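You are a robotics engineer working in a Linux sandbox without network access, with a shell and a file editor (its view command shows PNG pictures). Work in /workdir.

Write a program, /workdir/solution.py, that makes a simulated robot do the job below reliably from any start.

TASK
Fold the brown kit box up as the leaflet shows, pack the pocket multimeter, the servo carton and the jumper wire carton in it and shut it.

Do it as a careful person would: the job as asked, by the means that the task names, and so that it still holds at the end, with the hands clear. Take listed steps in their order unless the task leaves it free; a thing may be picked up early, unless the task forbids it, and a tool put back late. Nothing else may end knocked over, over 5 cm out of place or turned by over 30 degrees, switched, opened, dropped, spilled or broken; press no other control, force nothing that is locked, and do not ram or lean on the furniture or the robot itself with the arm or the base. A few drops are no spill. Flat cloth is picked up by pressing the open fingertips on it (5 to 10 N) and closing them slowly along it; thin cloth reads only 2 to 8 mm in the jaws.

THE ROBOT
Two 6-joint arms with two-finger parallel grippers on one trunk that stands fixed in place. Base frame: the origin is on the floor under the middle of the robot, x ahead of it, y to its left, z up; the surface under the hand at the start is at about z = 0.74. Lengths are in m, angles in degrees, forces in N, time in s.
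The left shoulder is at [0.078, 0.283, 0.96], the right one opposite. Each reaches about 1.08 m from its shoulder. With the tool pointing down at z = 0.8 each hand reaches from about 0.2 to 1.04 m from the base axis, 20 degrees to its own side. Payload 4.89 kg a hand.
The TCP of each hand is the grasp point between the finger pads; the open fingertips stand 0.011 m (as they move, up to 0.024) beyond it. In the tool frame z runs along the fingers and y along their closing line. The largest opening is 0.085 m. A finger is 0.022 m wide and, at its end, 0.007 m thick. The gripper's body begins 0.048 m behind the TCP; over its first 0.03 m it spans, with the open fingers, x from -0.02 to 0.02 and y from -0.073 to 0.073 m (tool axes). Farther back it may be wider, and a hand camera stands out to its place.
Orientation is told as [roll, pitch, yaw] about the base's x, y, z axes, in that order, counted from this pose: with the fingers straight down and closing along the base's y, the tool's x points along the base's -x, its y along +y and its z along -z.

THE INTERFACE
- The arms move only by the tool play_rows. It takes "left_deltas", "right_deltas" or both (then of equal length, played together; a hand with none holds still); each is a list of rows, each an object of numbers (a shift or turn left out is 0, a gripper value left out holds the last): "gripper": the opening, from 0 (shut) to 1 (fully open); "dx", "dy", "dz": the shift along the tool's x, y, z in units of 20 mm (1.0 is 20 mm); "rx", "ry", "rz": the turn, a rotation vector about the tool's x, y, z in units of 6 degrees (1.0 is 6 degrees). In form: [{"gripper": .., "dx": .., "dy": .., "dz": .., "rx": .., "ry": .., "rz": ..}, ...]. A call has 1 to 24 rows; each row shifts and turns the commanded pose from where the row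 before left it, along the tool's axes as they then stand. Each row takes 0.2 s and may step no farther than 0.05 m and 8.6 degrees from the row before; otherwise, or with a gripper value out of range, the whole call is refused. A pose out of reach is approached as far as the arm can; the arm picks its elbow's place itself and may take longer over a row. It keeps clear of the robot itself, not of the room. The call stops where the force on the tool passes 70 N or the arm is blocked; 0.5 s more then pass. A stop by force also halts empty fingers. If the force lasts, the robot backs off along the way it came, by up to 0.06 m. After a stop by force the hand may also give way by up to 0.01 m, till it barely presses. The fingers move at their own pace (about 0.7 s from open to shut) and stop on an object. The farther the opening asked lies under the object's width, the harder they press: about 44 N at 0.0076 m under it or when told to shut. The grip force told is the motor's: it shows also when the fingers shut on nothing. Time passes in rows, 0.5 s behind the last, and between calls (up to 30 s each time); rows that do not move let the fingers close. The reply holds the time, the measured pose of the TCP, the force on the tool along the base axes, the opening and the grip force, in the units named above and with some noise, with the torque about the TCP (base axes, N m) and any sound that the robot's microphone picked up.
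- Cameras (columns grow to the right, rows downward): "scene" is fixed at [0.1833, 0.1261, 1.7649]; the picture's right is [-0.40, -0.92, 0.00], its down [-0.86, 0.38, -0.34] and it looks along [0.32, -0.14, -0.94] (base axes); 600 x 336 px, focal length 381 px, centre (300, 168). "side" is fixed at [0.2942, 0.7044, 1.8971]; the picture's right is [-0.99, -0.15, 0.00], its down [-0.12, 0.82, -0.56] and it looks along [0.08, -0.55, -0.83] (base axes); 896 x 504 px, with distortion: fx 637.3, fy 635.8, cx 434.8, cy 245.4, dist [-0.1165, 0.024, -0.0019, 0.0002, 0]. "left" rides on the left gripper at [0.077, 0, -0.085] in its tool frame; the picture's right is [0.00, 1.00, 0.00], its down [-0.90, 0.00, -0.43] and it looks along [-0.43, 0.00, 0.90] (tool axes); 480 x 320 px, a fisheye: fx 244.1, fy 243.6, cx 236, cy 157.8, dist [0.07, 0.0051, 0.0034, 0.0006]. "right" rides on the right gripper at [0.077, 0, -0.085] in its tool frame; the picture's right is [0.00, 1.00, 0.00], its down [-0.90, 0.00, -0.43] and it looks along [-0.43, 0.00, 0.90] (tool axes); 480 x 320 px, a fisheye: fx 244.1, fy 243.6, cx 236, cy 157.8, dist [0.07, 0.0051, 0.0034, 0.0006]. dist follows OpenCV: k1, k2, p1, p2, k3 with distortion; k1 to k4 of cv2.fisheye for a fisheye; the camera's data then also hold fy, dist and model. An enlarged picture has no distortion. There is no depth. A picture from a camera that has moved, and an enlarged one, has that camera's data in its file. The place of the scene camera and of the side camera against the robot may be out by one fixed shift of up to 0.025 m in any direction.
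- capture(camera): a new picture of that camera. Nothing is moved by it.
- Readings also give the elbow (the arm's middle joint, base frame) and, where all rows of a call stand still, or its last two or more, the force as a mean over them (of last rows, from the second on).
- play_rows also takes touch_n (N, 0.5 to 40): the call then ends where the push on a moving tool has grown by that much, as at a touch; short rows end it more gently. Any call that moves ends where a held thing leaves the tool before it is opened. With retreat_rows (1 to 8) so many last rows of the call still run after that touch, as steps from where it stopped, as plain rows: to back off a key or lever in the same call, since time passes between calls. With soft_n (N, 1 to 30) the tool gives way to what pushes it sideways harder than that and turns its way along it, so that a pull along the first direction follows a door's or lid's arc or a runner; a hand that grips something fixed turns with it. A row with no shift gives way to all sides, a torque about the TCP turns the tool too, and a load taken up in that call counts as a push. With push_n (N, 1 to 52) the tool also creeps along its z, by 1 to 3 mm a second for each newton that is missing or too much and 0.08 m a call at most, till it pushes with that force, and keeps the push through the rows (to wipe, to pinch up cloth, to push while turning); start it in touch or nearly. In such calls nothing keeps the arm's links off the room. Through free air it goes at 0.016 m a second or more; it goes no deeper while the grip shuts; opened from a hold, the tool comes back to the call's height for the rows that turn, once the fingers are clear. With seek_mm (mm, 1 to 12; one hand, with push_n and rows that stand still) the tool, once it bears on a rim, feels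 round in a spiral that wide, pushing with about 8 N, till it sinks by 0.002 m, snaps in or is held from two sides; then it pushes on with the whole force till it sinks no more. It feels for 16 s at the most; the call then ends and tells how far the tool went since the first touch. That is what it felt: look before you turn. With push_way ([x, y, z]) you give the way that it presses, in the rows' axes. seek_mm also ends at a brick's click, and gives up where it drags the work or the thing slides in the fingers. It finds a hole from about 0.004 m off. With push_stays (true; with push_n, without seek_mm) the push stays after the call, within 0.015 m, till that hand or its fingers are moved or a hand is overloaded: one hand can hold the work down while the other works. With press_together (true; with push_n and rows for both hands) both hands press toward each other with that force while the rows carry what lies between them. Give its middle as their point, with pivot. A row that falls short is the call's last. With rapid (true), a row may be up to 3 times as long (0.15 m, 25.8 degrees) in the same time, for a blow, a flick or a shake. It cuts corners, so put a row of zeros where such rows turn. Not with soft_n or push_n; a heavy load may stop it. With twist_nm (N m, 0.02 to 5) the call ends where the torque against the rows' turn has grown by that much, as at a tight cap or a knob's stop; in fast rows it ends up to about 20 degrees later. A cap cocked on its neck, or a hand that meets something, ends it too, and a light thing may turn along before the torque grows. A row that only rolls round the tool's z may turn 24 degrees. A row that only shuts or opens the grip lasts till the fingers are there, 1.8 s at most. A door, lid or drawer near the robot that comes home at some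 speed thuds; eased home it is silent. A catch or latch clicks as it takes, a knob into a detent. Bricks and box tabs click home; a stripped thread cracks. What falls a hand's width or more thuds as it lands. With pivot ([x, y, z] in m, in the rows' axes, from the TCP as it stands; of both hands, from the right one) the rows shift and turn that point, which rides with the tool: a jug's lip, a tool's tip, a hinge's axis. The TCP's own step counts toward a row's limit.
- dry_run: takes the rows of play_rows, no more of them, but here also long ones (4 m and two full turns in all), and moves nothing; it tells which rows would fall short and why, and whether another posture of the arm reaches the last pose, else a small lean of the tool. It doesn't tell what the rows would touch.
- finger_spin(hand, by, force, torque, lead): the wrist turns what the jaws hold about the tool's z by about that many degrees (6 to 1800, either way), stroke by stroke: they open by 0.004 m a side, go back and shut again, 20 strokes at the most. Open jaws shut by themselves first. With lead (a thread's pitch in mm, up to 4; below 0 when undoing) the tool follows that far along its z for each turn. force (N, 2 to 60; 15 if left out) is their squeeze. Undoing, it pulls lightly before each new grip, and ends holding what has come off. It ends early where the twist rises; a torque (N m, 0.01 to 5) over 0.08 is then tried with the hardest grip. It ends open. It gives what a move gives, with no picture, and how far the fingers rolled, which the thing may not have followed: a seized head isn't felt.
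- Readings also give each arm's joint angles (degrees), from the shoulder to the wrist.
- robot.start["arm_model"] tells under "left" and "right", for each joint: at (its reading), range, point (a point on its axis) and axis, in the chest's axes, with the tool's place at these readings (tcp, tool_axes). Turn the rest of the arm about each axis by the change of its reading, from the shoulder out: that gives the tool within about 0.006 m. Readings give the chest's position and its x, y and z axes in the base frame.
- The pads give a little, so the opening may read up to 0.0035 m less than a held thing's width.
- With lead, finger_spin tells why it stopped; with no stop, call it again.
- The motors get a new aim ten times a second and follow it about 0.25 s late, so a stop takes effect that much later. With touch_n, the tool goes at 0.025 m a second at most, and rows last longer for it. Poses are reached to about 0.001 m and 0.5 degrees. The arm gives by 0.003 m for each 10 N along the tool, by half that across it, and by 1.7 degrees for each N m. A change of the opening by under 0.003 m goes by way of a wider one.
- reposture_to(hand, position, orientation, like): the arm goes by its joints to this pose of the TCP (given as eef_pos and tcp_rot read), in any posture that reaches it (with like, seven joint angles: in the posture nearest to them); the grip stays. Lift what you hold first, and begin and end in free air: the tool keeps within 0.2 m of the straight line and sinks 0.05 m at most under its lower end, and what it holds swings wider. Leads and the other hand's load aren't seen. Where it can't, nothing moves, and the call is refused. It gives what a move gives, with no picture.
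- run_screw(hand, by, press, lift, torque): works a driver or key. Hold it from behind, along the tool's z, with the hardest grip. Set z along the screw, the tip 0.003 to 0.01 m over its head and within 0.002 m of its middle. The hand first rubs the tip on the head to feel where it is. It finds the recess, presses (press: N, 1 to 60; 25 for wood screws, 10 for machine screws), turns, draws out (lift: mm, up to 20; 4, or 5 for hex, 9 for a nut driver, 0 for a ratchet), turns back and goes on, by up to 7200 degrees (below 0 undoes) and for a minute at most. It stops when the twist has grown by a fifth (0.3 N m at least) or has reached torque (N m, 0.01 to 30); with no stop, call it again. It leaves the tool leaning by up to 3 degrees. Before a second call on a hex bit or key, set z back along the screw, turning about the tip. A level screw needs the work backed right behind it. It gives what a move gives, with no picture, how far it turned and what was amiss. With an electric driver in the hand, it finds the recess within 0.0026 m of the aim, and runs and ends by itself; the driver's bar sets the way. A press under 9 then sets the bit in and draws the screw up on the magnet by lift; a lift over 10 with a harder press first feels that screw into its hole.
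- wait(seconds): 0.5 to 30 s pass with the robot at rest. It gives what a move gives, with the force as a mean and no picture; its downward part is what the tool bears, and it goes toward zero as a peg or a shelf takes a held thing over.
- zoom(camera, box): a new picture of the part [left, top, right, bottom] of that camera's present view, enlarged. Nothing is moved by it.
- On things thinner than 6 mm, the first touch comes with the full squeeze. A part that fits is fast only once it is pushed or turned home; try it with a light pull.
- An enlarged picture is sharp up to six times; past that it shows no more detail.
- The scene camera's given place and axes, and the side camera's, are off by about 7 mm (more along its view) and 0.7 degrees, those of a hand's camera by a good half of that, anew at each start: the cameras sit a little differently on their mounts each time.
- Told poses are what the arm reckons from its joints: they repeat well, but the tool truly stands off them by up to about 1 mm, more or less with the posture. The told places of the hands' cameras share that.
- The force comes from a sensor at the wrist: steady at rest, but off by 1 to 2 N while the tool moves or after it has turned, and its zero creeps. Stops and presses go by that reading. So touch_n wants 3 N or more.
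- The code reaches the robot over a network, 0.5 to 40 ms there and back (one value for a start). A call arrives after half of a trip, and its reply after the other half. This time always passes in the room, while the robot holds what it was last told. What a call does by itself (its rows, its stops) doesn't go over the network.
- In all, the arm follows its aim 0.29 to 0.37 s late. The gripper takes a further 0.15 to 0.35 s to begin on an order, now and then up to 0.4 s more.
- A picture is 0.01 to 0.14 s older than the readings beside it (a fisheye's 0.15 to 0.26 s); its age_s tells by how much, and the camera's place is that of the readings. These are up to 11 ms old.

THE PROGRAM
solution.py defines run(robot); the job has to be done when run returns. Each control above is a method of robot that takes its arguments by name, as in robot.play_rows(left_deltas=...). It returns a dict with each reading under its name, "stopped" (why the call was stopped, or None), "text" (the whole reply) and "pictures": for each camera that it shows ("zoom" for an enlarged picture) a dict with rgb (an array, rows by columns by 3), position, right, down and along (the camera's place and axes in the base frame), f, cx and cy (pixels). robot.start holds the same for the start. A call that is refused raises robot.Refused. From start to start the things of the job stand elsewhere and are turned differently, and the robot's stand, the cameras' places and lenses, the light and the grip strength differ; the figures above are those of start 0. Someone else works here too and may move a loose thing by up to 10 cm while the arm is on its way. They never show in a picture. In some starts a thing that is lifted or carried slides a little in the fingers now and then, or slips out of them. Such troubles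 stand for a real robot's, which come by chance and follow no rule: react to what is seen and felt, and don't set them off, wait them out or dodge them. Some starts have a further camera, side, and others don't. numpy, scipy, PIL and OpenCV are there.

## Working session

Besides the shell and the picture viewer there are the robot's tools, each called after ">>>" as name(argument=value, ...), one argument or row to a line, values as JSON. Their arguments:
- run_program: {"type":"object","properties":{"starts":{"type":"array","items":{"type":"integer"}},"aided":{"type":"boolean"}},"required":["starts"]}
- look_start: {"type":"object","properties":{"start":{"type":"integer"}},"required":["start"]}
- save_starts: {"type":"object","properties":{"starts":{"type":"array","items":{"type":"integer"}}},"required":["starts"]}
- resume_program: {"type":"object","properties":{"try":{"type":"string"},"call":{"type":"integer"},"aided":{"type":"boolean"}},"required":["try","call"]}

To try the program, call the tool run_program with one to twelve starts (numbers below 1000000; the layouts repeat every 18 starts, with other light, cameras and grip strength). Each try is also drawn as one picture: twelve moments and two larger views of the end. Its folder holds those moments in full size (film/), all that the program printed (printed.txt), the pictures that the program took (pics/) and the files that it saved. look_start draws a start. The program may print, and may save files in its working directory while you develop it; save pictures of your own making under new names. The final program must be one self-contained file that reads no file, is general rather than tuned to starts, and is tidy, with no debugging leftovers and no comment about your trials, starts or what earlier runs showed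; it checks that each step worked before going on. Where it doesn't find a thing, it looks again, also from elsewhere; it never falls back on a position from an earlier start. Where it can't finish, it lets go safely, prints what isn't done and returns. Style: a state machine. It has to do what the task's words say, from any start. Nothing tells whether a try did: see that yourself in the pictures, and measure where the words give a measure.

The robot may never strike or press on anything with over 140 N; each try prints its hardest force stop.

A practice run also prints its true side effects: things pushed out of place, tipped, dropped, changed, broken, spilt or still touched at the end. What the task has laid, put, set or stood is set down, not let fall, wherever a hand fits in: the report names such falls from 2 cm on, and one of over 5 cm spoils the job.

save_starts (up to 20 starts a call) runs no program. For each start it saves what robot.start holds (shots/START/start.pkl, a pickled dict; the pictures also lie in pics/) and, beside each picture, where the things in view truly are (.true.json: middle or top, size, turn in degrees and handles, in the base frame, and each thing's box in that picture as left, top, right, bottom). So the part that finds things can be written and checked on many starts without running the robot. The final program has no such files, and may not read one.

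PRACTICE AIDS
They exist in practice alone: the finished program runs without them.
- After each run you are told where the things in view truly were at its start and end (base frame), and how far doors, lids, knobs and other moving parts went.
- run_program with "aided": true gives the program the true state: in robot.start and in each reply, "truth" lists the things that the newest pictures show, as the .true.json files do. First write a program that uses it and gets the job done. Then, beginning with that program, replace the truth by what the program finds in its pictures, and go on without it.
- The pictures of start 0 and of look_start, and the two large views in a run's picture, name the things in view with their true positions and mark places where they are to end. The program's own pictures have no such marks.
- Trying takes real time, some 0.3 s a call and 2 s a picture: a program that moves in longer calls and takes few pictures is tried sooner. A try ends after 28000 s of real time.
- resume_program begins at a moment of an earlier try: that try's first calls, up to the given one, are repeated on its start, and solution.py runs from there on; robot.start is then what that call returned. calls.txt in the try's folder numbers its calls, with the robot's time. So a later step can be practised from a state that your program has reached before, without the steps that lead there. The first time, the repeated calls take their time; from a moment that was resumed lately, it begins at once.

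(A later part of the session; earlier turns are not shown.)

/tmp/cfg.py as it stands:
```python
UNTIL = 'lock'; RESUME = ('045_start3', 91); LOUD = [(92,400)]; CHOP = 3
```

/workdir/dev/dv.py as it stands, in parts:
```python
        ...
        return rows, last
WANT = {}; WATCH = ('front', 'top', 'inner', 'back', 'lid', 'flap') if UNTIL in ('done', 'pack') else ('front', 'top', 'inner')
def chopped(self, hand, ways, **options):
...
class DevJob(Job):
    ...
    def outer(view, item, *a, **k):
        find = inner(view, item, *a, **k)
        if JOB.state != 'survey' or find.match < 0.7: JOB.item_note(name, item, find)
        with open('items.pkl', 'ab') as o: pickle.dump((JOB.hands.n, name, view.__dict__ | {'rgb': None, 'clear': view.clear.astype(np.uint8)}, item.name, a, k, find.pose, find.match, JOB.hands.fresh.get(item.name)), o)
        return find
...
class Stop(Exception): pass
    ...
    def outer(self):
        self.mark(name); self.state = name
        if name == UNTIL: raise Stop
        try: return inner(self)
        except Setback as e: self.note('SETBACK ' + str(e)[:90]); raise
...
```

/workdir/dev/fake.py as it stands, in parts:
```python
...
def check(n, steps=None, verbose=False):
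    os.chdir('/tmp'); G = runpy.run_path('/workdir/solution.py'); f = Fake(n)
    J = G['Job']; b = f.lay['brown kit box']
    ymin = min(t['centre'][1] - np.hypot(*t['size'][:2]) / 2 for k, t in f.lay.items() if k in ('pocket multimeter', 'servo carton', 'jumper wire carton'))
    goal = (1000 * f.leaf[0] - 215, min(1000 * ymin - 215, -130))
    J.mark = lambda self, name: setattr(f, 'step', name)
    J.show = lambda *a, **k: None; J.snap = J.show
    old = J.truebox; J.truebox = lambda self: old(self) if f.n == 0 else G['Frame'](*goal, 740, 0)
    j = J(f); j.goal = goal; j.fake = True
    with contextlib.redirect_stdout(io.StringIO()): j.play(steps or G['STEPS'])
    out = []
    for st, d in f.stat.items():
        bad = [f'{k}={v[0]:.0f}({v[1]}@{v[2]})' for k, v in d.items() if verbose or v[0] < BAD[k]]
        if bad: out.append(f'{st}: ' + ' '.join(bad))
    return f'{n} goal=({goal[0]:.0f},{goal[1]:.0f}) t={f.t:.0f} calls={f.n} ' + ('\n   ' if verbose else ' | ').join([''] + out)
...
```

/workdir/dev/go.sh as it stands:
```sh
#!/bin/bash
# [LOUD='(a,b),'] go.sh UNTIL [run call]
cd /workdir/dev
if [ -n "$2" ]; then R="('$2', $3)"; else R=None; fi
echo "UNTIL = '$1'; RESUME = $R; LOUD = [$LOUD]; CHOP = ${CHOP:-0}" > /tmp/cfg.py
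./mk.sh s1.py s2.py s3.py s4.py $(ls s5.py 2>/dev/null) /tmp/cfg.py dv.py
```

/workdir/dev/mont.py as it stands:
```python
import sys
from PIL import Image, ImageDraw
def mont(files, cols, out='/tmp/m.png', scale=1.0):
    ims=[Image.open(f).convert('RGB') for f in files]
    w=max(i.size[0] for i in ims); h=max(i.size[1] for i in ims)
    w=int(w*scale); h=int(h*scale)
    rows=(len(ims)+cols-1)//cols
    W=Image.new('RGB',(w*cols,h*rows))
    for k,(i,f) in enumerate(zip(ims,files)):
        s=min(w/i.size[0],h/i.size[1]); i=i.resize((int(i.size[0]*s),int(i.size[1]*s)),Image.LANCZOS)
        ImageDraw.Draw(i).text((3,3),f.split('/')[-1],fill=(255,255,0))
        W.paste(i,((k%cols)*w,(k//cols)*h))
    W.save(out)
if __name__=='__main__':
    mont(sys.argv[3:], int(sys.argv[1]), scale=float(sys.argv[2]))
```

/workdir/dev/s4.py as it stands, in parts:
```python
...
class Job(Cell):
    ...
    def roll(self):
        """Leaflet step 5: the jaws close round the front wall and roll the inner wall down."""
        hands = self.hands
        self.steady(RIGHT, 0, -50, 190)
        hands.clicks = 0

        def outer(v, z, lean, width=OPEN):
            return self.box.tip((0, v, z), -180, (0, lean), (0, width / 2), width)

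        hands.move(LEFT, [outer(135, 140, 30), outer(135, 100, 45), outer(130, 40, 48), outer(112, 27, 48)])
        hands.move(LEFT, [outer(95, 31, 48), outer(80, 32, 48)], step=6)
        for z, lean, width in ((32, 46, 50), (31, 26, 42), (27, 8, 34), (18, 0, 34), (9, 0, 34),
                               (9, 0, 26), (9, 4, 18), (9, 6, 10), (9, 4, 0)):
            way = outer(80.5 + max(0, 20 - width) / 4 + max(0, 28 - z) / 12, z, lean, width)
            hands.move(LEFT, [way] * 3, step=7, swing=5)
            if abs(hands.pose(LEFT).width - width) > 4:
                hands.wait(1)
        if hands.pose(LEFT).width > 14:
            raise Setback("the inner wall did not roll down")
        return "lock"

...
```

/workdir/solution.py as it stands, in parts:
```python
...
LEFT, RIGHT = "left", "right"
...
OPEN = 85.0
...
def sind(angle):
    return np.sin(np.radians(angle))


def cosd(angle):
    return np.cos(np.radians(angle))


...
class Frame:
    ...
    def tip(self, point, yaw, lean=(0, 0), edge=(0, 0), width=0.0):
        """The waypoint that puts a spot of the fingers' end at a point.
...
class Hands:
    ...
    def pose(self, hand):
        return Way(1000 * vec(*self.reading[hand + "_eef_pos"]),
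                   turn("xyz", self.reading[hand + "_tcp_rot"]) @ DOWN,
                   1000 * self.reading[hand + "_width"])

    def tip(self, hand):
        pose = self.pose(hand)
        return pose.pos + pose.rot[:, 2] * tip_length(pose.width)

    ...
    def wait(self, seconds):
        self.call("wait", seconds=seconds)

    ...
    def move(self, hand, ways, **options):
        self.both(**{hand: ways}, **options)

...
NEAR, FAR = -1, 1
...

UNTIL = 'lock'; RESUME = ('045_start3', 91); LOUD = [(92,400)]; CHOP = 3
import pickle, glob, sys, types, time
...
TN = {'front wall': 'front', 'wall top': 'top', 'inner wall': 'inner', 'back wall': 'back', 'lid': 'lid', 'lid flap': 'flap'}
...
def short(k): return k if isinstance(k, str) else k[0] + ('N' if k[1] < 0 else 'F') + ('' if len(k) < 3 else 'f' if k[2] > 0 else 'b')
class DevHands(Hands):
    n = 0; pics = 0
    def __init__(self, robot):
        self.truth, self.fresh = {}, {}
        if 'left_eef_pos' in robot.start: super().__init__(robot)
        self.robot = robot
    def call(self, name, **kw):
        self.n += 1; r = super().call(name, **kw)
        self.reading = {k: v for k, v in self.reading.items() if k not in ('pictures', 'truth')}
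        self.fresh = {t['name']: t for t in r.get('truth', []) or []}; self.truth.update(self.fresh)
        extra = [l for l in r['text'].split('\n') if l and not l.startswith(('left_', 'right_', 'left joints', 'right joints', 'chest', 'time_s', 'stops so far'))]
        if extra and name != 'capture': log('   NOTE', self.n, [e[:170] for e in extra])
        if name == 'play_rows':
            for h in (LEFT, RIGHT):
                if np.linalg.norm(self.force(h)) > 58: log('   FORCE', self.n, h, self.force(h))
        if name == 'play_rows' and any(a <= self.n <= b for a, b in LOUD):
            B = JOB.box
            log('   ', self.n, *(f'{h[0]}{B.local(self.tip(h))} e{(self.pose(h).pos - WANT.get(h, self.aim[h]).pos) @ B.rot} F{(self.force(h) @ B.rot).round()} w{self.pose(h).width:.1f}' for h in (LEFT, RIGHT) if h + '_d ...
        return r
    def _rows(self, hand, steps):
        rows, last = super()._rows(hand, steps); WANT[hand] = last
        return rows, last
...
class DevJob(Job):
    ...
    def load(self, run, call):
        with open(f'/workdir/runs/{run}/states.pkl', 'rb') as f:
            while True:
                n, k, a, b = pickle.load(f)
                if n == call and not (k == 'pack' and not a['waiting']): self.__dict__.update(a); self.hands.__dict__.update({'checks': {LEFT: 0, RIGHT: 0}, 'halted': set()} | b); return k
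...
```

```bash
cd /workdir/runs; for d in 045_start0 045_start8 045_start14 045_start3; do echo "#### $d"; awk '/== sides/,/== front/' $d/printed.txt | cut -c1-200; done; python3 - <<'E'
import pickle,sys,types
src=open('/workdir/solution.py').read()
src=src[:src.index('class DevHands')]
exec(src)
for d in ('045_start0','045_start8','045_start14','045_start3'):
    print(d)
    f=open(f'/workdir/runs/{d}/looks.pkl','rb')
    while True:
        try: n,v,b0,f0,scan,b1,f1,fresh=pickle.load(f)
        except EOFError: break
        if 70<n<130: print(n,' '.join(f"{short(TN[k[14:]])}={t['now']:.1f}" for k,t in fresh.items() if k[14:] in TN and ('side' in k or 'ear' in k)))
E
```

```text
#### 045_start0
== sides call=20 t=31.9
[25] l box 424,-129,-3.3 m0.92 err [-0.   0.8] 0.3 
[35] l box 427,-129,-3.6 m0.91 err [-0.7  0.8] -0.4 sideN=93/92 earNf=-31/-31
[45] l box 426,-129,-3.4 m0.91 err [-1.   0.9] -0.6 sideF=90/90 earFf=-23/-23
== ears call=45 t=106.6
[50] l box 425,-129,-3.4 m0.89 err [-0.4  0.8] -0.6 
[56] l box 420,-126,-1.9 m0.88 err [-0.5  1.1] -0.1 earFb=88/88
[61] l box 420,-127,-1.8 m0.88 err [-0.9  1.3] -0.2 
[67] l box 428,-125,-3.5 m0.96 err [-0.1  1. ] -0.5 earNb=83/84
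[72] l box 428,-126,-3.6 m0.90 err [-1.   0.5] -0.4 
[78] l box 429,-126,-3.6 m0.84 err [-0.8  1. ] -0.4 earNf=86/85
[84] l box 429,-126,-3.6 m0.83 err [-0.8  1. ] -0.4 earFf=86/86
== front call=84 t=180.8
#### 045_start8
== sides call=20 t=29.9
[25] l box 477,-128,0.3 m0.92 err [-0.6  0.2] -0.3 
[35] l box 480,-129,-0.1 m0.90 err [-0.7  0.6] 0.1 sideN=92/91 earNf=-30/-30
[45] l box 479,-128,0.0 m0.88 err [-1.7  0.4] -0.0 sideF=90/89 earFf=-22/-22
== ears call=45 t=101.8
[50] l box 478,-129,0.2 m0.90 err [-0.7  0.6] -0.2 
[56] l box 473,-127,1.3 m0.88 err [-1.4  0.4] -0.3 earFb=86/86
[61] l box 473,-129,1.3 m0.87 err [-0.5  0.6] -0.3 
[67] l box 482,-126,-0.4 m0.96 err [-1.1  0.9] 0.4 earNb=89/89
[72] l box 482,-127,-0.5 m0.88 err [-0.8  0.5] 0.5 
[78] l box 483,-126,-0.5 m0.83 err [-1.6  0.2] 0.5 earNf=86/85
[84] l box 483,-127,-0.5 m0.75 err [-2.   0.5] 0.5 earFf=86/85
== front call=84 t=175.5
#### 045_start14
== sides call=20 t=32.0
[25] l box 355,-171,0.3 m0.87 err [-1.2  0.4] -0.3 
[35] l box 357,-172,-0.0 m0.86 err [-1.1  0.7] 0.0 sideN=92/92 earNf=-32/-31
[45] l box 357,-172,0.0 m0.86 err [-0.9  0.5] -0.0 sideF=92/92 earFf=-32/-32
== ears call=45 t=107.0
[50] l box 357,-172,-0.0 m0.81 err [-1.  -0.2] 0.0 
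[56] l box 354,-171,0.7 m0.87 err [-1.7 -0.4] 0.3 earFb=87/88
[61] l box 354,-172,0.8 m0.81 err [-0.9  0.5] 0.2 
[67] l box 361,-170,-0.6 m0.93 err [-0.6  0.6] -0.4 earNb=84/84
[72] l box 361,-170,-0.8 m0.81 err [-0.7 -0.4] -0.2 
[78] l box 361,-170,-0.6 m0.84 err [-1.5 -0.1] -0.4 earNf=93/85
[84] l box 361,-170,-0.8 m0.79 err [-1.2 -0. ] -0.2 earFf=86/86
== front call=84 t=179.9
#### 045_start3
== sides call=27 t=41.5
[32] l box 382,-211,-0.2 m0.92 err [ 0.2 -0.6] 0.2 
[42] l box 385,-211,-0.5 m0.80 err [ 0.2 -0.7] 0.5 sideN=91/91 earNf=-30/-29
[52] l box 384,-211,-0.3 m0.81 err [ 0.9 -0.8] 0.3 sideF=90/90 earFf=-26/-25
== ears call=52 t=115.7
[57] l box 384,-211,-0.3 m0.85 err [ 0.2 -0.6] 0.3 
[63] l box 379,-211,0.7 m0.90 err [-0.3 -0.5] 0.3 earFb=90/87
[68] l box 380,-211,0.7 m0.77 err [ 0.1 -0.7] 0.3 
[74] l box 387,-209,-0.8 m0.89 err [0.7 0. ] -0.2 earNb=81/82
[79] l box 386,-209,-0.9 m0.80 err [ 0.9 -0.7] -0.1 
[85] l box 388,-209,-0.9 m0.74 err [-1.  -0.7] -0.1 earNf=86/85
[91] l box 388,-209,-0.8 m0.65 err [-0.3 -1. ] -0.2 earFf=86/86
== front call=91 t=190.8
045_start0
72 earFb=88.0 earNb=83.5 sideF=80.9 sideN=81.0 earFf=-23.3
78 earFb=88.0 earNb=83.5 sideF=80.9 sideN=85.3 earNf=85.1
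84 earFb=87.9 earNb=83.5 sideF=82.5 sideN=85.3 earFf=85.7 earNf=85.1
95 earFb=87.9 earNb=83.5 sideF=89.1 sideN=89.1 earFf=86.6 earNf=86.6
122 earFb=87.8 earNb=83.5 sideF=90.1 sideN=90.1 earFf=89.6 earNf=89.6
045_start8
72 earFb=86.4 earNb=88.8 sideF=81.9 sideN=80.9 earFf=-21.5
78 earFb=86.4 earNb=88.8 sideF=81.9 sideN=84.5 earNf=84.8 earFf=-21.5
84 earFb=86.4 earNb=88.8 sideF=82.4 sideN=84.5 earFf=85.0 earNf=84.8
95 earFb=86.3 earNb=88.7 sideF=89.0 sideN=89.0 earFf=86.5 earNf=86.5
123 earFb=86.2 earNb=88.6 sideF=90.2 sideN=90.2 earFf=89.6 earNf=89.6
045_start14
72 earFb=87.5 earNb=84.4 sideF=82.8 sideN=83.2 earFf=-31.8
78 earFb=87.5 earNb=84.4 sideF=82.8 sideN=85.4 earNf=84.7
84 earFb=87.4 earNb=84.4 sideF=85.0 sideN=85.4 earFf=86.2 earNf=84.7
95 earFb=87.4 earNb=84.3 sideF=89.1 sideN=89.1 earFf=86.6 earNf=86.6
121 earFb=87.4 earNb=84.3 sideF=90.1 sideN=90.0 earFf=89.6 earNf=89.6
045_start3
74 earFb=86.8 earNb=82.2 sideF=82.4 sideN=79.9
79 earFb=86.8 earNb=82.2 sideF=82.4 sideN=81.0 earFf=-25.4
85 earFb=86.8 earNb=82.2 sideF=82.4 sideN=83.7 earNf=85.4 earFf=-25.4
91 earFb=86.8 earNb=82.1 sideF=83.1 sideN=83.7 earFf=85.6 earNf=85.4
102 earFb=86.7 earNb=82.1 sideF=88.4 sideN=88.4 earFf=86.0 earNf=86.0
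128 earFf=87.1 earNf=87.2 sideF=89.8 sideN=89.8
```

```bash
cd /workdir/dev; cp s4.py /tmp/s4_old.py; python3 - <<'E'
s=open('s4.py').read()
a=s.index("        def outer(v, z, lean, width=OPEN):")
b=s.index("        if hands.pose(LEFT).width > 14:")
s=s[:a]+'''        def outer(v, z, lean, width):
            return self.box.tip((0, v, z), -180, (0, lean), (0, width / 2), width)

        def rolling(angle):
            v, z = 77.5 - 27 * sind(angle) + 1.5 * cosd(angle), 51 + 27 * cosd(angle) + 1.5 * sind(angle)
            rise = max(z - 32, 0)
            return outer(79, z - rise, np.degrees(np.arctan2(rise, 79 - v)), np.hypot(rise, 79 - v))

        hands.move(LEFT, [outer(165, 140, 30, 43), outer(165, 90, 48, 43), outer(155, 32, 48, 43)])
        hands.move(LEFT, [outer(130, 32, 48, 43), outer(105, 32, 48, 43), outer(90, 32, 48, 43)], step=8)
        hands.move(LEFT, [rolling(angle) for angle in range(70, 151, 10)], step=3, swing=3)
        hands.move(LEFT, [outer(82, 26, 0, 14)] * 3 + [outer(83, 18, 0, 14), outer(83, 9, 0, 14)], step=4)
        hands.move(LEFT, [outer(84, 9, 4, 0)] * 5)
'''+s[b:]
open('s4.py','w').write(s)
s=open('dv.py').read()
s=s.replace("else ('front', 'top', 'inner')","else ('front', 'top', 'inner', ('side', NEAR), ('ear', NEAR, 1))")
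open('dv.py','w').write(s)
E
grep -n "RETRIES" s4.py dv.py /tmp/cfg.py; tail -5 /workdir/solution.py; LOUD='(102,140)' CHOP=1 ./go.sh slide 045_start3 102; echo "RETRIES = 0" >> ../solution.py
```

```text
s4.py:21:RETRIES = 4
            del j.survey
            return first
        j.survey = once
    try: j.work()
    except Stop: pass
```

>>> resume_program(
  try="045_start3",
  call=102,
  aided=true,
)

```text
start 3: the program ran to its end; ended at 266 s after 32 calls; force stops 0; side effects: none; picture: runs/047_start3/film.png
truly, at the start (base frame, m): brown kit box middle [0.398, -0.194, 0.741], turned 168.0 degrees; pocket multimeter middle [0.301, 0.06, 0.748], turned -98.0 degrees; brown kit box inside top [0.398, -0.196, 0.743], turned 168.0 degrees; servo carton middle [0.4, 0.117, 0.75], turned 111.0 degrees; jumper wire carton middle [0.584, 0.049, 0.748], turned 50.0 degrees; box leaflet middle [0.677, -0.257, 0.873], turned -89.0 degrees; brown kit box left side middle [0.521, -0.22, 0.741], turned to 0.0 degrees (shut 90.0, open 0.0); brown kit box left back ear middle [0.499, -0.323, 0.741], turned to 0.0 degrees (shut 90.0, open 0.0); brown kit box left front ear middle [0.543, -0.115, 0.741], turned to -0.0 degrees (shut 90.0, open 0.0); brown kit box left lid wing middle [0.468, -0.423, 0.741], turned to 0.0 degrees (shut 90.0, open 0.0); brown kit box back wall middle [0.377, -0.298, 0.741], turned to -0.0 degrees (shut 90.0, open 0.0); brown kit box lid middle [0.356, -0.396, 0.741], turned to 0.0 degrees (shut 90.0, open 0.0); brown kit box front wall middle [0.42, -0.091, 0.741], turned to -0.0 degrees (shut 90.0, open 0.0); yellow patch plug middle [0.4, 0.228, 0.746], turned -90.0 degrees; brown kit box wall top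 middle [0.426, -0.064, 0.741], turned to -0.0 degrees (shut 90.0, open 0.0); brown kit box inner wall middle [0.431, -0.038, 0.741], turned to 0.0 degrees (shut 90.0, open 0.0)
truly, at the end (base frame, m): brown kit box middle [0.389, -0.215, 0.741], turned 179.0 degrees; pocket multimeter middle [0.301, 0.06, 0.748], turned -98.0 degrees; brown kit box inside top [0.389, -0.217, 0.743], turned 179.0 degrees; servo carton middle [0.4, 0.117, 0.75], turned 111.0 degrees; jumper wire carton middle [0.584, 0.049, 0.748], turned 50.0 degrees; brown kit box inner wall middle [0.391, -0.126, 0.799], turned to 36.2 degrees (shut 90.0, open 0.0); brown kit box wall top middle [0.391, -0.105, 0.783], turned to 57.1 degrees (shut 90.0, open 0.0); brown kit box front wall middle [0.391, -0.119, 0.76], turned to 51.6 degrees (shut 90.0, open 0.0); brown kit box left front ear middle [0.463, -0.137, 0.766], turned to 87.3 degrees (shut 90.0, open 0.0); brown kit box right front ear middle [0.318, -0.135, 0.766], turned to 87.4 degrees (shut 90.0, open 0.0); brown kit box right back ear middle [0.313, -0.296, 0.765], turned to 82.1 degrees (shut 90.0, open 0.0); brown kit box left back ear middle [0.463, -0.296, 0.765], turned to 86.6 degrees (shut 90.0, open 0.0); brown kit box back wall middle [0.388, -0.321, 0.742], turned to 0.0 degrees (shut 90.0, open 0.0); brown kit box right side middle [0.288, -0.214, 0.766], turned to 90.0 degrees (shut 90.0, open 0.0); brown kit box left side middle [0.491, -0.217, 0.766], turned to 90.0 degrees (shut 90.0, open 0.0); brown kit box lid middle [0.386, -0.422, 0.742], turned to -0.0 degrees (shut 90.0, open 0.0)
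truly, parts that move: brown kit box left side turns from 90 (shut) to 0 (open) degrees: 0 at the start, 0 to 90.1 on the way, 90 at the end; brown kit box left back ear turns from 90 (shut) to 0 (open) degrees: 0 at the start, 0 to 86.8 on the way, 86.6 at the end; brown kit box left front ear turns from 90 (shut) to 0 (open) degrees: -0 at the start, -0 to 98.7 on the way, 87.3 at the end; brown kit box left lid wing turns from 90 (shut) to 0 (open) degrees: 0 at the start, 0 to 0.6 on the way, 0.6 at the end; brown kit box back wall turns from 90 (shut) to 0 (open) degrees: -0 at the start, -0 to 0.3 on the way, 0 at the end; brown kit box lid turns from 90 (shut) to 0 (open) degrees: 0 at the start, -0.3 to 0 on the way, -0 at the end; brown kit box front wall turns from 90 (shut) to 0 (open) degrees: -0 at the start, -0.1 to 91.2 on the way, 51.6 at the end; brown kit box wall top turns from 90 (shut) to 0 (open) degrees: -0 at the start, -0 to 97.8 on the way, 57.1 at the end
roll: the inner wall did not roll down
Not done: roll, lock, slide, back, wings, flap, lift, pack, stow, shut
```

```bash
cd /workdir/runs; cat $(ls -d 0* | tail -1)/log.txt | cut -c1-200
```

```text
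== roll call=103 t=222.0
    104 l[  0.7 146.1 150.3] e[ 0.7 -0.2 -0.4] F[-3. -1.  2.] w42.9 inner=14 sideN=88 top=42 front=51 earNf=86
    105 l[  1.1 150.6 105.9] e[ 1.   0.  -0.1] F[-2. -2.  2.] w42.9 inner=14 top=42 sideN=88 front=51 earNf=86
    106 l[  0.4 140.9  47.8] e[ 0.3  0.4 -0.2] F[-2. -2.  2.] w42.9 top=42 inner=14 front=51 earNf=86 sideN=88
    107 l[  0.9 116.3  48.2] e[0.8 0.7 0.2] F[-2. -0.  2.] w42.9 top=44 inner=14 front=55 earNf=86 sideN=88
    108 l[ 0.9 91.  48.4] e[0.8 0.5 0.4] F[-2. -0.  3.] w42.9 top=52 inner=14 front=74 earNf=88 sideN=88
    109 l[ 0.7 76.2 48.3] e[0.6 0.7 0.3] F[-1. -0.  2.] w42.9 top=51 inner=14 front=85 earNf=89 sideN=88
    110 l[ 0.9 66.8 47.5] e[0.8 1.  0.7] F[-2.  0.  3.] w39.6 top=54 inner=15 front=90 earNf=90 sideN=88
    111 l[ 0.6 65.7 46. ] e[0.5 0.5 1.1] F[-2.  0.  3.] w39.6 top=59 inner=17 front=90 earNf=90 sideN=88
    112 l[ 0.7 65.7 43.1] e[0.6 1.  0.7] F[-2. -0.  3.] w36.3 top=69 inner=21 front=88 earNf=89 sideN=88
   NOTE 113 ['stopped in row 3 (left hand): the held thing left the tool; the commanded pose is now the measured one']
    113 l[ 0.6 65.3 42.7] e[0.7 0.9 2.3] F[-3. -1.  5.] w35.1 top=72 inner=21 front=89 earNf=90 sideN=88
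    114 l[ 0.7 64.9 40.9] e[0.6 0.  0.9] F[-1. -1.  5.] w33.9 r[  1.  -42.2   8.8] e[ 1.8 -1.  12.3] F[-3.  3. 50.] w0.0 top=76 inner=22 front=89 earNf=90 sideN=88
   NOTE 115 ['stopped in row 3 (left hand): the held thing left the tool; the commanded pose is now the measured one']
    115 l[ 1.  65.9 41.1] e[0.9 0.1 1.3] F[-4.  0.  5.] w48.0 top=73 inner=20 front=90 earNf=90 sideN=89
    116 l[ 0.8 65.4 38.7] e[0.7 0.1 0.9] F[-0. -0.  6.] w32.1 r[  1.2 -42.8   8.6] e[ 2.  -1.4 12.2] F[ 1. -2. 49.] w0.0 top=84 inner=24 front=88 earNf=90 sideN=89
   NOTE 117 ['stopped in row 3 (left hand): the held thing left the tool; the commanded pose is now the measured one']
    117 l[ 1.  65.7 37.8] e[ 0.8 -0.1  2. ] F[-6. -0.  5.] w30.3 top=90 inner=23 front=88 earNf=90 sideN=89
    118 l[ 1.  66.7 37. ] e[0.8 0.5 1.4] F[-0. -1.  8.] w28.5 r[  1.8 -43.    8.7] e[ 2.4 -1.7 12.2] F[ 3.  1. 49.] w0.0 top=94 inner=24 front=88 earNf=90 sideN=90
    119 l[ 0.9 68.2 35.2] e[0.8 0.9 1.7] F[-2.  1.  7.] w24.9 top=98 inner=31 front=88 earNf=90 sideN=90
    120 l[ 0.8 69.3 34. ] e[0.8 0.5 2.6] F[-2. -1. 10.] w22.5 top=98 inner=41 front=88 earNf=90 sideN=90
    121 l[ 0.8 70.9 32.6] e[0.7 0.1 4.2] F[-4.  0. 13.] w19.2 top=98 inner=51 front=89 earNf=90 sideN=90
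   NOTE 122 ['stopped in row 2 (left hand): the held thing left the tool; the commanded pose is now the measured one']
    122 l[ 0.6 71.5 30.2] e[ 0.5 -3.2  4.1] F[-7. -1.  5.] w17.7 top=97 inner=59 front=89 earNf=90 sideN=90
    123 l[ 0.8 72.1 30. ] e[ 0.7 -2.7  3.9] F[ -5. -10.   9.] w16.5 r[  1.8 -43.1   8.6] e[ 2.5 -1.8 12.1] F[ 2.  2. 50.] w0.0 top=97 inner=62 front=89 earNf=90 sideN=90
    124 l[ 0.8 72.1 30. ] e[ 0.7 -2.7  3.9] F[ -5. -10.  10.] w16.5 top=97 inner=62 front=89 earNf=90 sideN=90
    125 l[ 0.6 72.2 30.1] e[ 0.5 -2.6  4. ] F[ -4. -10.   9.] w16.5 top=97 inner=62 front=89 earNf=90 sideN=90
    126 l[ 1.1 71.7 28.6] e[ 0.9 -4.  10.5] F[-7. -8. 25.] w16.8 top=97 inner=62 front=89 earNf=90 sideN=90
    127 l[ 1.7 70.9 23.7] e[ 1.5 -4.7 14.6] F[ -8. -10.  34.] w18.9 top=97 inner=62 front=89 earNf=90 sideN=90
    128 l[ 1.8 71.3 22.6] e[  1.6 -11.6  13.8] F[ -6. -32.  27.] w19.2 top=96 front=89 inner=63 earNf=90 sideN=90
    129 l[ 1.7 71.6 22.6] e[  1.6 -11.3  13.8] F[ -6. -30.  29.] w18.9 top=96 front=89 inner=63 earNf=90 sideN=90
    130 l[ 1.8 71.8 22.7] e[  1.7 -11.1  13.9] F[ -6. -30.  29.] w18.9 top=96 front=89 inner=64 earNf=90 sideN=90
    131 l[ 1.7 72.1 22.9] e[  1.6 -10.8  14.1] F[ -7. -29.  29.] w18.9 top=95 front=89 inner=64 earNf=90 sideN=90
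    132 l[ 1.7 72.2 22.9] e[  1.6 -10.7  14.1] F[ -6. -28.  29.] w18.9 top=95 front=89 inner=65 earNf=90 sideN=90
[132] SETBACK the inner wall did not roll down l[ 1.7 72.2 22.9] e[  1.6 -10.7  14.1] w18.9 r[  1.7 -41.3   8.7] e[ 2.4 -0.1 12.1] w0.0 top=95 front=89 inner=65 earFf=90 earNf=90
    133 l[ 1.6 72.7 25. ] e[-0.2  0.2  0.7] F[-4. -1.  4.] w38.7 top=89 inner=51 front=88 earNf=90 sideN=90
    134 l[  2.2  71.9 137. ] e[ 0.4 -0.6 -0.8] F[-5. -1.  2.] w38.7 r[ -0.9 -41.7 139.4] e[ 0.1 -0.1 -1.3] F[2. 0. 3.] w0.0 inner=36 top=57 front=52 earNf=87 sideN=90
```

```bash
cd /workdir/dev; python3 - <<'E'
s=open('s4.py').read()
a=s.index("        hands.move(LEFT, [rolling(angle) for angle in range(70, 151, 10)]")
b=s.index("        if hands.pose(LEFT).width > 14:")
s=s[:a]+'''        hands.move(LEFT, [rolling(angle) for angle in range(70, 141, 10)], step=3, swing=3, slips=9)
        hands.move(LEFT, [outer(80, z, 0, 26) for z in (31, 31, 20, 9)], step=4)
        for v, lean, width in ((82.5, 4, 18), (84.5, 6, 10), (87, 4, 0)):
            hands.move(LEFT, [outer(v, 9, lean, width)] * 4)
        hands.wait(1)
'''+s[b:]
open('s4.py','w').write(s)
E
LOUD='(102,160)' ./go.sh slide 045_start3 102; echo "RETRIES = 0" >> ../solution.py
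```

```text
(no output)
```

>>> resume_program(
  try="045_start3",
  call=102,
  aided=true,
)

```text
start 3: the program ran to its end; ended at 264 s after 20 calls; force stops 0; side effects: homebox is still touched; picture: runs/048_start3/film.png
truly, at the start (base frame, m): brown kit box middle [0.398, -0.194, 0.741], turned 168.0 degrees; pocket multimeter middle [0.301, 0.06, 0.748], turned -98.0 degrees; brown kit box inside top [0.398, -0.196, 0.743], turned 168.0 degrees; servo carton middle [0.4, 0.117, 0.75], turned 111.0 degrees; jumper wire carton middle [0.584, 0.049, 0.748], turned 50.0 degrees; box leaflet middle [0.677, -0.257, 0.873], turned -89.0 degrees; brown kit box left side middle [0.521, -0.22, 0.741], turned to 0.0 degrees (shut 90.0, open 0.0); brown kit box left back ear middle [0.499, -0.323, 0.741], turned to 0.0 degrees (shut 90.0, open 0.0); brown kit box left front ear middle [0.543, -0.115, 0.741], turned to -0.0 degrees (shut 90.0, open 0.0); brown kit box left lid wing middle [0.468, -0.423, 0.741], turned to 0.0 degrees (shut 90.0, open 0.0); brown kit box back wall middle [0.377, -0.298, 0.741], turned to -0.0 degrees (shut 90.0, open 0.0); brown kit box lid middle [0.356, -0.396, 0.741], turned to 0.0 degrees (shut 90.0, open 0.0); brown kit box front wall middle [0.42, -0.091, 0.741], turned to -0.0 degrees (shut 90.0, open 0.0); yellow patch plug middle [0.4, 0.228, 0.746], turned -90.0 degrees; brown kit box wall top middle [0.426, -0.064, 0.741], turned to -0.0 degrees (shut 90.0, open 0.0); brown kit box inner wall middle [0.431, -0.038, 0.741], turned to 0.0 degrees (shut 90.0, open 0.0)
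truly, at the end (base frame, m): brown kit box middle [0.389, -0.209, 0.741], turned 179.0 degrees; pocket multimeter middle [0.301, 0.06, 0.748], turned -98.0 degrees; brown kit box inside top [0.389, -0.211, 0.743], turned 179.0 degrees; servo carton middle [0.4, 0.117, 0.75], turned 111.0 degrees; jumper wire carton middle [0.584, 0.049, 0.748], turned 50.0 degrees; brown kit box back wall middle [0.388, -0.315, 0.742], turned to 0.4 degrees (shut 90.0, open 0.0); brown kit box left back ear middle [0.463, -0.289, 0.765], turned to 86.7 degrees (shut 90.0, open 0.0); brown kit box right back ear middle [0.314, -0.29, 0.765], turned to 82.1 degrees (shut 90.0, open 0.0); brown kit box left side middle [0.491, -0.21, 0.766], turned to 90.1 degrees (shut 90.0, open 0.0); brown kit box right side middle [0.288, -0.208, 0.766], turned to 90.1 degrees (shut 90.0, open 0.0); brown kit box inner wall middle [0.39, -0.134, 0.766], turned to 89.5 degrees (shut 90.0, open 0.0); brown kit box wall top middle [0.39, -0.13, 0.79], turned to 89.7 degrees (shut 90.0, open 0.0); brown kit box front wall middle [0.39, -0.127, 0.766], turned to 89.4 degrees (shut 90.0, open 0.0); brown kit box left front ear middle [0.463, -0.131, 0.765], turned to 89.6 degrees (shut 90.0, open 0.0); brown kit box right front ear middle [0.318, -0.13, 0.765], turned to 89.6 degrees (shut 90.0, open 0.0); brown kit box lid middle [0.387, -0.415, 0.742], turned to -0.4 degrees (shut 90.0, open 0.0)
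truly, parts that move: brown kit box left side turns from 90 (shut) to 0 (open) degrees: 0 at the start, 0 to 90.1 on the way, 90.1 at the end; brown kit box left back ear turns from 90 (shut) to 0 (open) degrees: 0 at the start, 0 to 86.7 on the way, 86.7 at the end; brown kit box left front ear turns from 90 (shut) to 0 (open) degrees: -0 at the start, -0 to 90.1 on the way, 89.6 at the end; brown kit box left lid wing turns from 90 (shut) to 0 (open) degrees: 0 at the start, 0 to 0 on the way, 0 at the end; brown kit box back wall turns from 90 (shut) to 0 (open) degrees: -0 at the start, -0 to 0.4 on the way, 0.4 at the end; brown kit box lid turns from 90 (shut) to 0 (open) degrees: 0 at the start, -0.4 to 0 on the way, -0.4 at the end; brown kit box front wall turns from 90 (shut) to 0 (open) degrees: -0 at the start, -0 to 90.5 on the way, 89.4 at the end; brown kit box wall top turns from 90 (shut) to 0 (open) degrees: -0 at the start, -0 to 98.1 on the way, 89.7 at the end
```

```bash
cd /workdir/runs; cat $(ls -d 0* | tail -1)/log.txt | cut -c1-200
```

```text
== roll call=103 t=222.0
    104 l[  0.2 140.1  48.4] e[ 0.3 -0.5  0.4] F[-2. -1.  2.] w42.9 top=42 inner=14 front=51 earNf=86 sideN=88
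    105 l[ 0.5 75.6 48.6] e[ 0.6 -0.   0.6] F[-2.  0.  2.] w42.9 top=52 inner=14 front=85 earNf=89 sideN=88
    106 l[ 0.7 68.5 34.9] e[0.7 0.2 2.9] F[-4. -0.  8.] w23.1 top=98 inner=36 front=90 earNf=90 sideN=90
    107 l[ 0.8 69.  34.5] e[0.7 0.1 3.1] F[-4.  0.  8.] w22.5 top=98 inner=39 front=90 earNf=90 sideN=90
    108 l[ 0.2 66.7  9.8] e[ 0.1 -0.3  0.7] F[-5. -1.  6.] w27.6 inner=57 front=90 top=98 earNf=90 sideN=90
    109 l[ 0.4 69.6  9.8] e[ 0.3 -3.6 -0.1] F[ -6. -14.   3.] w22.8 inner=69 front=89 top=92 earNf=90 sideN=90
    110 l[ 0.1 74.9 10.9] e[ 0.1 -4.2  1.4] F[ -5. -15.   3.] w14.4 inner=101 front=89 top=72 earNf=90 sideN=90
    111 l[ 0.2 78.7 11.1] e[ 0.1 -8.1  2.5] F[ -4. -29.   3.] w11.7 inner=107 front=90 top=70 earNf=90 sideN=90
== lock call=112 t=245.4
    113 l[ 0.4 79.6 11. ] e[0.4 1.5 3.3] F[-7.  6. 10.] w9.3 inner=109 front=90 top=72 earNf=90 sideN=90
    114 l[ 0.7 79.  10.6] e[0.7 1.4 2.9] F[-6.  6. 12.] w9.6 inner=107 front=90 top=73 earNf=90 sideN=90
   NOTE 115 ['heard: click, click']
    115 l[ 0.9 79.3 10.1] e[0.9 1.9 2.5] F[-6.  5.  9.] w11.7 inner=101 front=90 top=79 earNf=90 sideN=90
    116 l[ 0.3 78.7 80. ] e[0.3 0.8 0. ] F[-5. -1.  3.] w33.9 top=79 inner=100 front=90 earNf=90 sideN=90
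    117 l[ 0.5 79.5 58.4] e[0.4 0.6 0.4] F[-3. -0.  3.] w0.0 top=79 inner=100 front=90 earNf=90 sideN=90
    118 l[ 0.7 78.3 51. ] e[ 0.7 -0.6 13. ] F[-9.  3. 31.] w0.0 top=90 inner=90 front=90 earNf=90 sideN=90
[118] seat l[ 0.7 78.3 51. ] e[ 0.7 -0.6 13. ] w0.0 r[  1.3 -39.9   8.8] e[ 1.9  1.3 12.2] w0.0 top=90 inner=90 front=90 earFf=90 earNf=90
    119 l[  0.5  80.  107.2] e[0.4 1.  0.7] F[-4. -0.  2.] w0.0 top=90 inner=90 front=89 sideN=90 earNf=90
    120 l[  0.  131.5 220.5] e[-0.   1.6  0.5] F[-4. -0.  2.] w0.0 sideN=90 inner=90 top=90 front=89 earNf=90
[122] l box 391,-210,-0.9 m0.88 err [-1.9  0.5] -0.1 
== slide call=122 t=263.7
```

```bash
cd /workdir/runs; for d in 045_start0 045_start8 045_start14; do echo "#### $d"; awk '/== pack/,/== shut/' $d/printed.txt | cut -c1-170; done; ls 045_start8/pics | tail -30
```

```text
#### 045_start0
== pack call=226 t=484.9
[229] find_item pocket [-139.3  296. ] -105 m0.86 err [-0.5 -0.3] z-0 0.3
[232] find_item pocket [-139.6  296.3] -105 m0.80 err [-0.3  0.1] z-0 0.1
== stow call=236 t=499.9
   NOTE 237 ['stopped in row 2 (left hand): the held thing left the tool; the commanded pose is now the measured one']
[240] r box 440,-27,-0.4 m0.95 err [-0.3 -3.2] 0.4 
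[243] find_held pocket [-66. -55.] -148 m-0.20 err [-121.4 -333.7] z-0 43.6
[250] l box 441,-31,-0.3 m0.95 err [-0.8  1.2] 0.3 
[250] find_item pocket [ 79.4 -45.9] 7 m0.13 err [-172.8  363.3] z-0 68.0
[250] setback l[  0.5  20.2 170. ] e[0. 0. 0.] w0.0 r[  -0.4 -290.6  300. ] e[0.1 0.1 0. ] w0.0 
stow: the pocket multimeter does not lie in the box as it should
== recover call=250 t=518.6
== pack call=251 t=520.3
[254] find_item pocket [-138.6  292. ] -105 m0.86 err [-0.7  0.3] z-0 0.2
[257] find_item pocket [-138.6  292.4] -105 m0.80 err [-0.4  0.4] z-0 0.1
== stow call=261 t=534.8
[264] r box 440,-27,-0.3 m0.94 err [-0.1 -2.5] 0.3 
[267] find_held pocket [-44.8 -25.6] -180 m0.55 err [ 0.9 -1.6] z72 0.3
[274] l box 441,-31,-0.3 m0.95 err [-1.   1.3] 0.3 
[274] find_item pocket [-44.1 -23.3] -180 m0.65 err [-0.2 -1.3] z2 0.3
== pack call=274 t=552.6
[277] find_item jumper [106.6 173.1] -132 m0.87 err [-1.  -1.6] z-0 0.2
[280] find_item jumper [106.1 172.6] -132 m0.83 err [-1.7 -1.6] z-0 0.1
== stow call=284 t=567.3
[287] r box 441,-24,-0.3 m0.92 err [-0.5 -6.1] 0.3 
[290] find_held jumper [ 43.1 -30.2] 0 m0.47 err [-3.   0.8] z72 0.2
   NOTE 292 ["stopped in row 2 (left hand): the force on the tool changed by as much as was asked; the commanded pose now lies on the row's line, as far along as the tool
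[297] l box 441,-31,-0.3 m0.93 err [-1.   1.4] 0.3 
[297] find_item jumper [ 40.5 -31.7] -0 m0.82 err [-1.3  1.3] z2 0.4
== pack call=297 t=587.6
[300] find_item servo  [-28.  207.7] 76 m0.86 err [0.5 0.1] z-0 -0.6
[303] find_item servo  [-28.3 207.7] 76 m0.91 err [ 0.6 -0.2] z-0 -0.6
== stow call=307 t=602.6
[310] r box 440,-27,-0.3 m0.96 err [-0.  -3.1] 0.3 
[313] find_held servo  [37.6 29.8] 0 m0.65 err [-0.7  2.7] z68 -0.0
   NOTE 315 ["stopped in row 2 (left hand): the force on the tool changed by as much as was asked; the commanded pose now lies on the row's line, as far along as the tool
[320] l box 441,-31,-0.3 m0.93 err [-0.9  1.3] 0.3 
[320] find_item servo  [38.  34.2] 0 m0.79 err [-2.1  1.2] z2 -0.1
== pack call=320 t=620.3
== shut call=320 t=620.3
#### 045_start8
== pack call=227 t=467.1
[230] find_item pocket [-31.8 232.9] 61 m0.84 err [0.2 1.8] z-0 -0.3
[233] find_item pocket [-31.5 233.2] 61 m0.78 err [-0.2  1.8] z-0 -0.2
== stow call=237 t=481.0
[240] r box 486,-28,-0.0 m0.94 err [-1.2 -3.3] 0.0 
[243] find_held pocket [-43.3 -24.4] 0 m0.49 err [-1.7  2.3] z74 -0.3
[250] l box 485,-33,0.0 m0.91 err [-1.2  1.8] -0.0 
[250] find_item pocket [-44.7 -21.2] -0 m0.62 err [-0.5 -0. ] z2 0.0
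== pack call=250 t=497.2
[253] find_item jumper [120.9 182.8] -94 m0.86 err [-1.9 -1.1] z-0 -0.3
[256] find_item jumper [121.1 182.9] -94 m0.83 err [-1.7 -1.4] z-0 -0.2
== stow call=260 t=510.6
[263] r box 485,-29,0.1 m0.92 err [-0.9 -2.2] -0.1 
[266] find_held jumper [ 42.8 -30.4] 0 m0.46 err [-2.   0.2] z72 -0.3
   NOTE 268 ["stopped in row 2 (left hand): the force on the tool changed by as much as was asked; the commanded pose now lies on the row's line, as far along as the tool
[273] l box 485,-33,-0.0 m0.93 err [-1.2  1.6] 0.0 
[273] find_item jumper [ 40.6 -30.9] -0 m0.83 err [-1.9  0.5] z2 0.5
== pack call=273 t=529.3
[276] find_item servo  [229.6 188.9] -144 m0.89 err [ 0.2 -1.1] z-0 -0.6
[279] find_item servo  [230.2 189.4] -145 m0.89 err [ 1.1 -1.1] z-0 -0.3
== stow call=283 t=543.2
[286] r box 484,-27,0.2 m0.92 err [-0.  -3.6] -0.2 
[289] find_held servo  [37.3 32.8] 180 m0.60 err [ 1.5 -0.8] z72 0.2
   NOTE 291 ["stopped in row 2 (left hand): the force on the tool changed by as much as was asked; the commanded pose now lies on the row's line, as far along as the tool
[296] l box 485,-33,0.0 m0.95 err [-1.2  1.7] -0.0 
[296] find_item servo  [37.9 33.2] -180 m0.77 err [ 2.1 -1.5] z2 -0.1
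== pack call=296 t=559.6
== shut call=296 t=559.6
#### 045_start14
== pack call=225 t=476.6
[228] find_item pocket [-75.9 197.2] 19 m0.85 err [-0.4  1.2] z-0 0.4
[231] find_item pocket [-75.7 197.6] 19 m0.80 err [-0.7  0.9] z-0 0.8
== stow call=235 t=491.3
[238] r box 365,-34,0.1 m0.99 err [-0.2 -3.4] -0.1 
[241] find_held pocket [-44.3 -25.1] 0 m0.52 err [-0.8  2.2] z74 -0.2
[248] l box 366,-37,0.0 m0.91 err [-1.   0.3] -0.0 
[248] find_item pocket [-44.7 -23.8] -0 m0.65 err [-1.3  0.2] z2 0.1
== pack call=248 t=509.1
[251] find_item jumper [ 84.  208.8] 17 m0.89 err [-0.7  0.7] z-0 -0.2
[254] find_item jumper [ 84.6 209.2] 17 m0.85 err [-1.4  0.6] z-0 -0.5
== stow call=258 t=524.6
[261] r box 365,-33,0.1 m0.97 err [-0.4 -4.3] -0.1 
[264] find_held jumper [ 43.3 -30.7] 0 m0.49 err [-2.3  0.1] z74 -0.2
[271] l box 366,-38,0.0 m0.92 err [-1.   0.6] -0.0 
[271] find_item jumper [ 40.5 -30.5] -0 m0.84 err [-1.5  1.1] z2 0.2
== pack call=271 t=542.8
[274] find_item servo  [101.1 116. ] -32 m0.79 err [-1.2 -0. ] z-0 -0.0
[277] find_item servo  [101.2 116. ] -32 m0.79 err [-1.3 -0.2] z-0 0.2
== stow call=281 t=556.6
[284] r box 365,-33,-0.0 m0.98 err [-0.2 -4. ] 0.0 
[287] find_held servo  [37.8 31.2] -0 m0.65 err [-1.8  1.4] z72 0.1
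   NOTE 289 ["stopped in row 2 (left hand): the force on the tool changed by as much as was asked; the commanded pose now lies on the row's line, as far along as the tool
[294] l box 365,-38,0.2 m0.91 err [-0.5  0.6] -0.2 
[294] find_item servo  [38.7 34.1] -0 m0.80 err [-2.1  1.4] z2 -0.1
== pack call=294 t=573.1
== shut call=294 t=573.1
282_right.json
282_right.png
285_left.json
285_left.png
292_left.json
292_left.png
295_left.json
295_left.png
298_left.json
298_left.png
306_right.json
306_right.png
309_left.json
309_left.png
316_left.json
316_left.png
320_left.json
320_left.png
323_left.json
323_left.png
330_right.json
330_right.png
333_left.json
333_left.png
340_left.json
340_left.png
344_right.json
344_right.png
362_left.json
362_left.png
```

```bash
cd /workdir/runs/045_start8/pics; ls *.png | tail -18 | tr '\n' ' '; python3 /workdir/dev/mont.py 3 1 $(ls *left.png | tail -13 | head -12)
```

```text
268_left.png 271_left.png 274_left.png 282_right.png 285_left.png 292_left.png 295_left.png 298_left.png 306_right.png 309_left.png 316_left.png 320_left.png 323_left.png 330_right.png 333_left.png 340_left.png 344_right.png 362_left.png 
```

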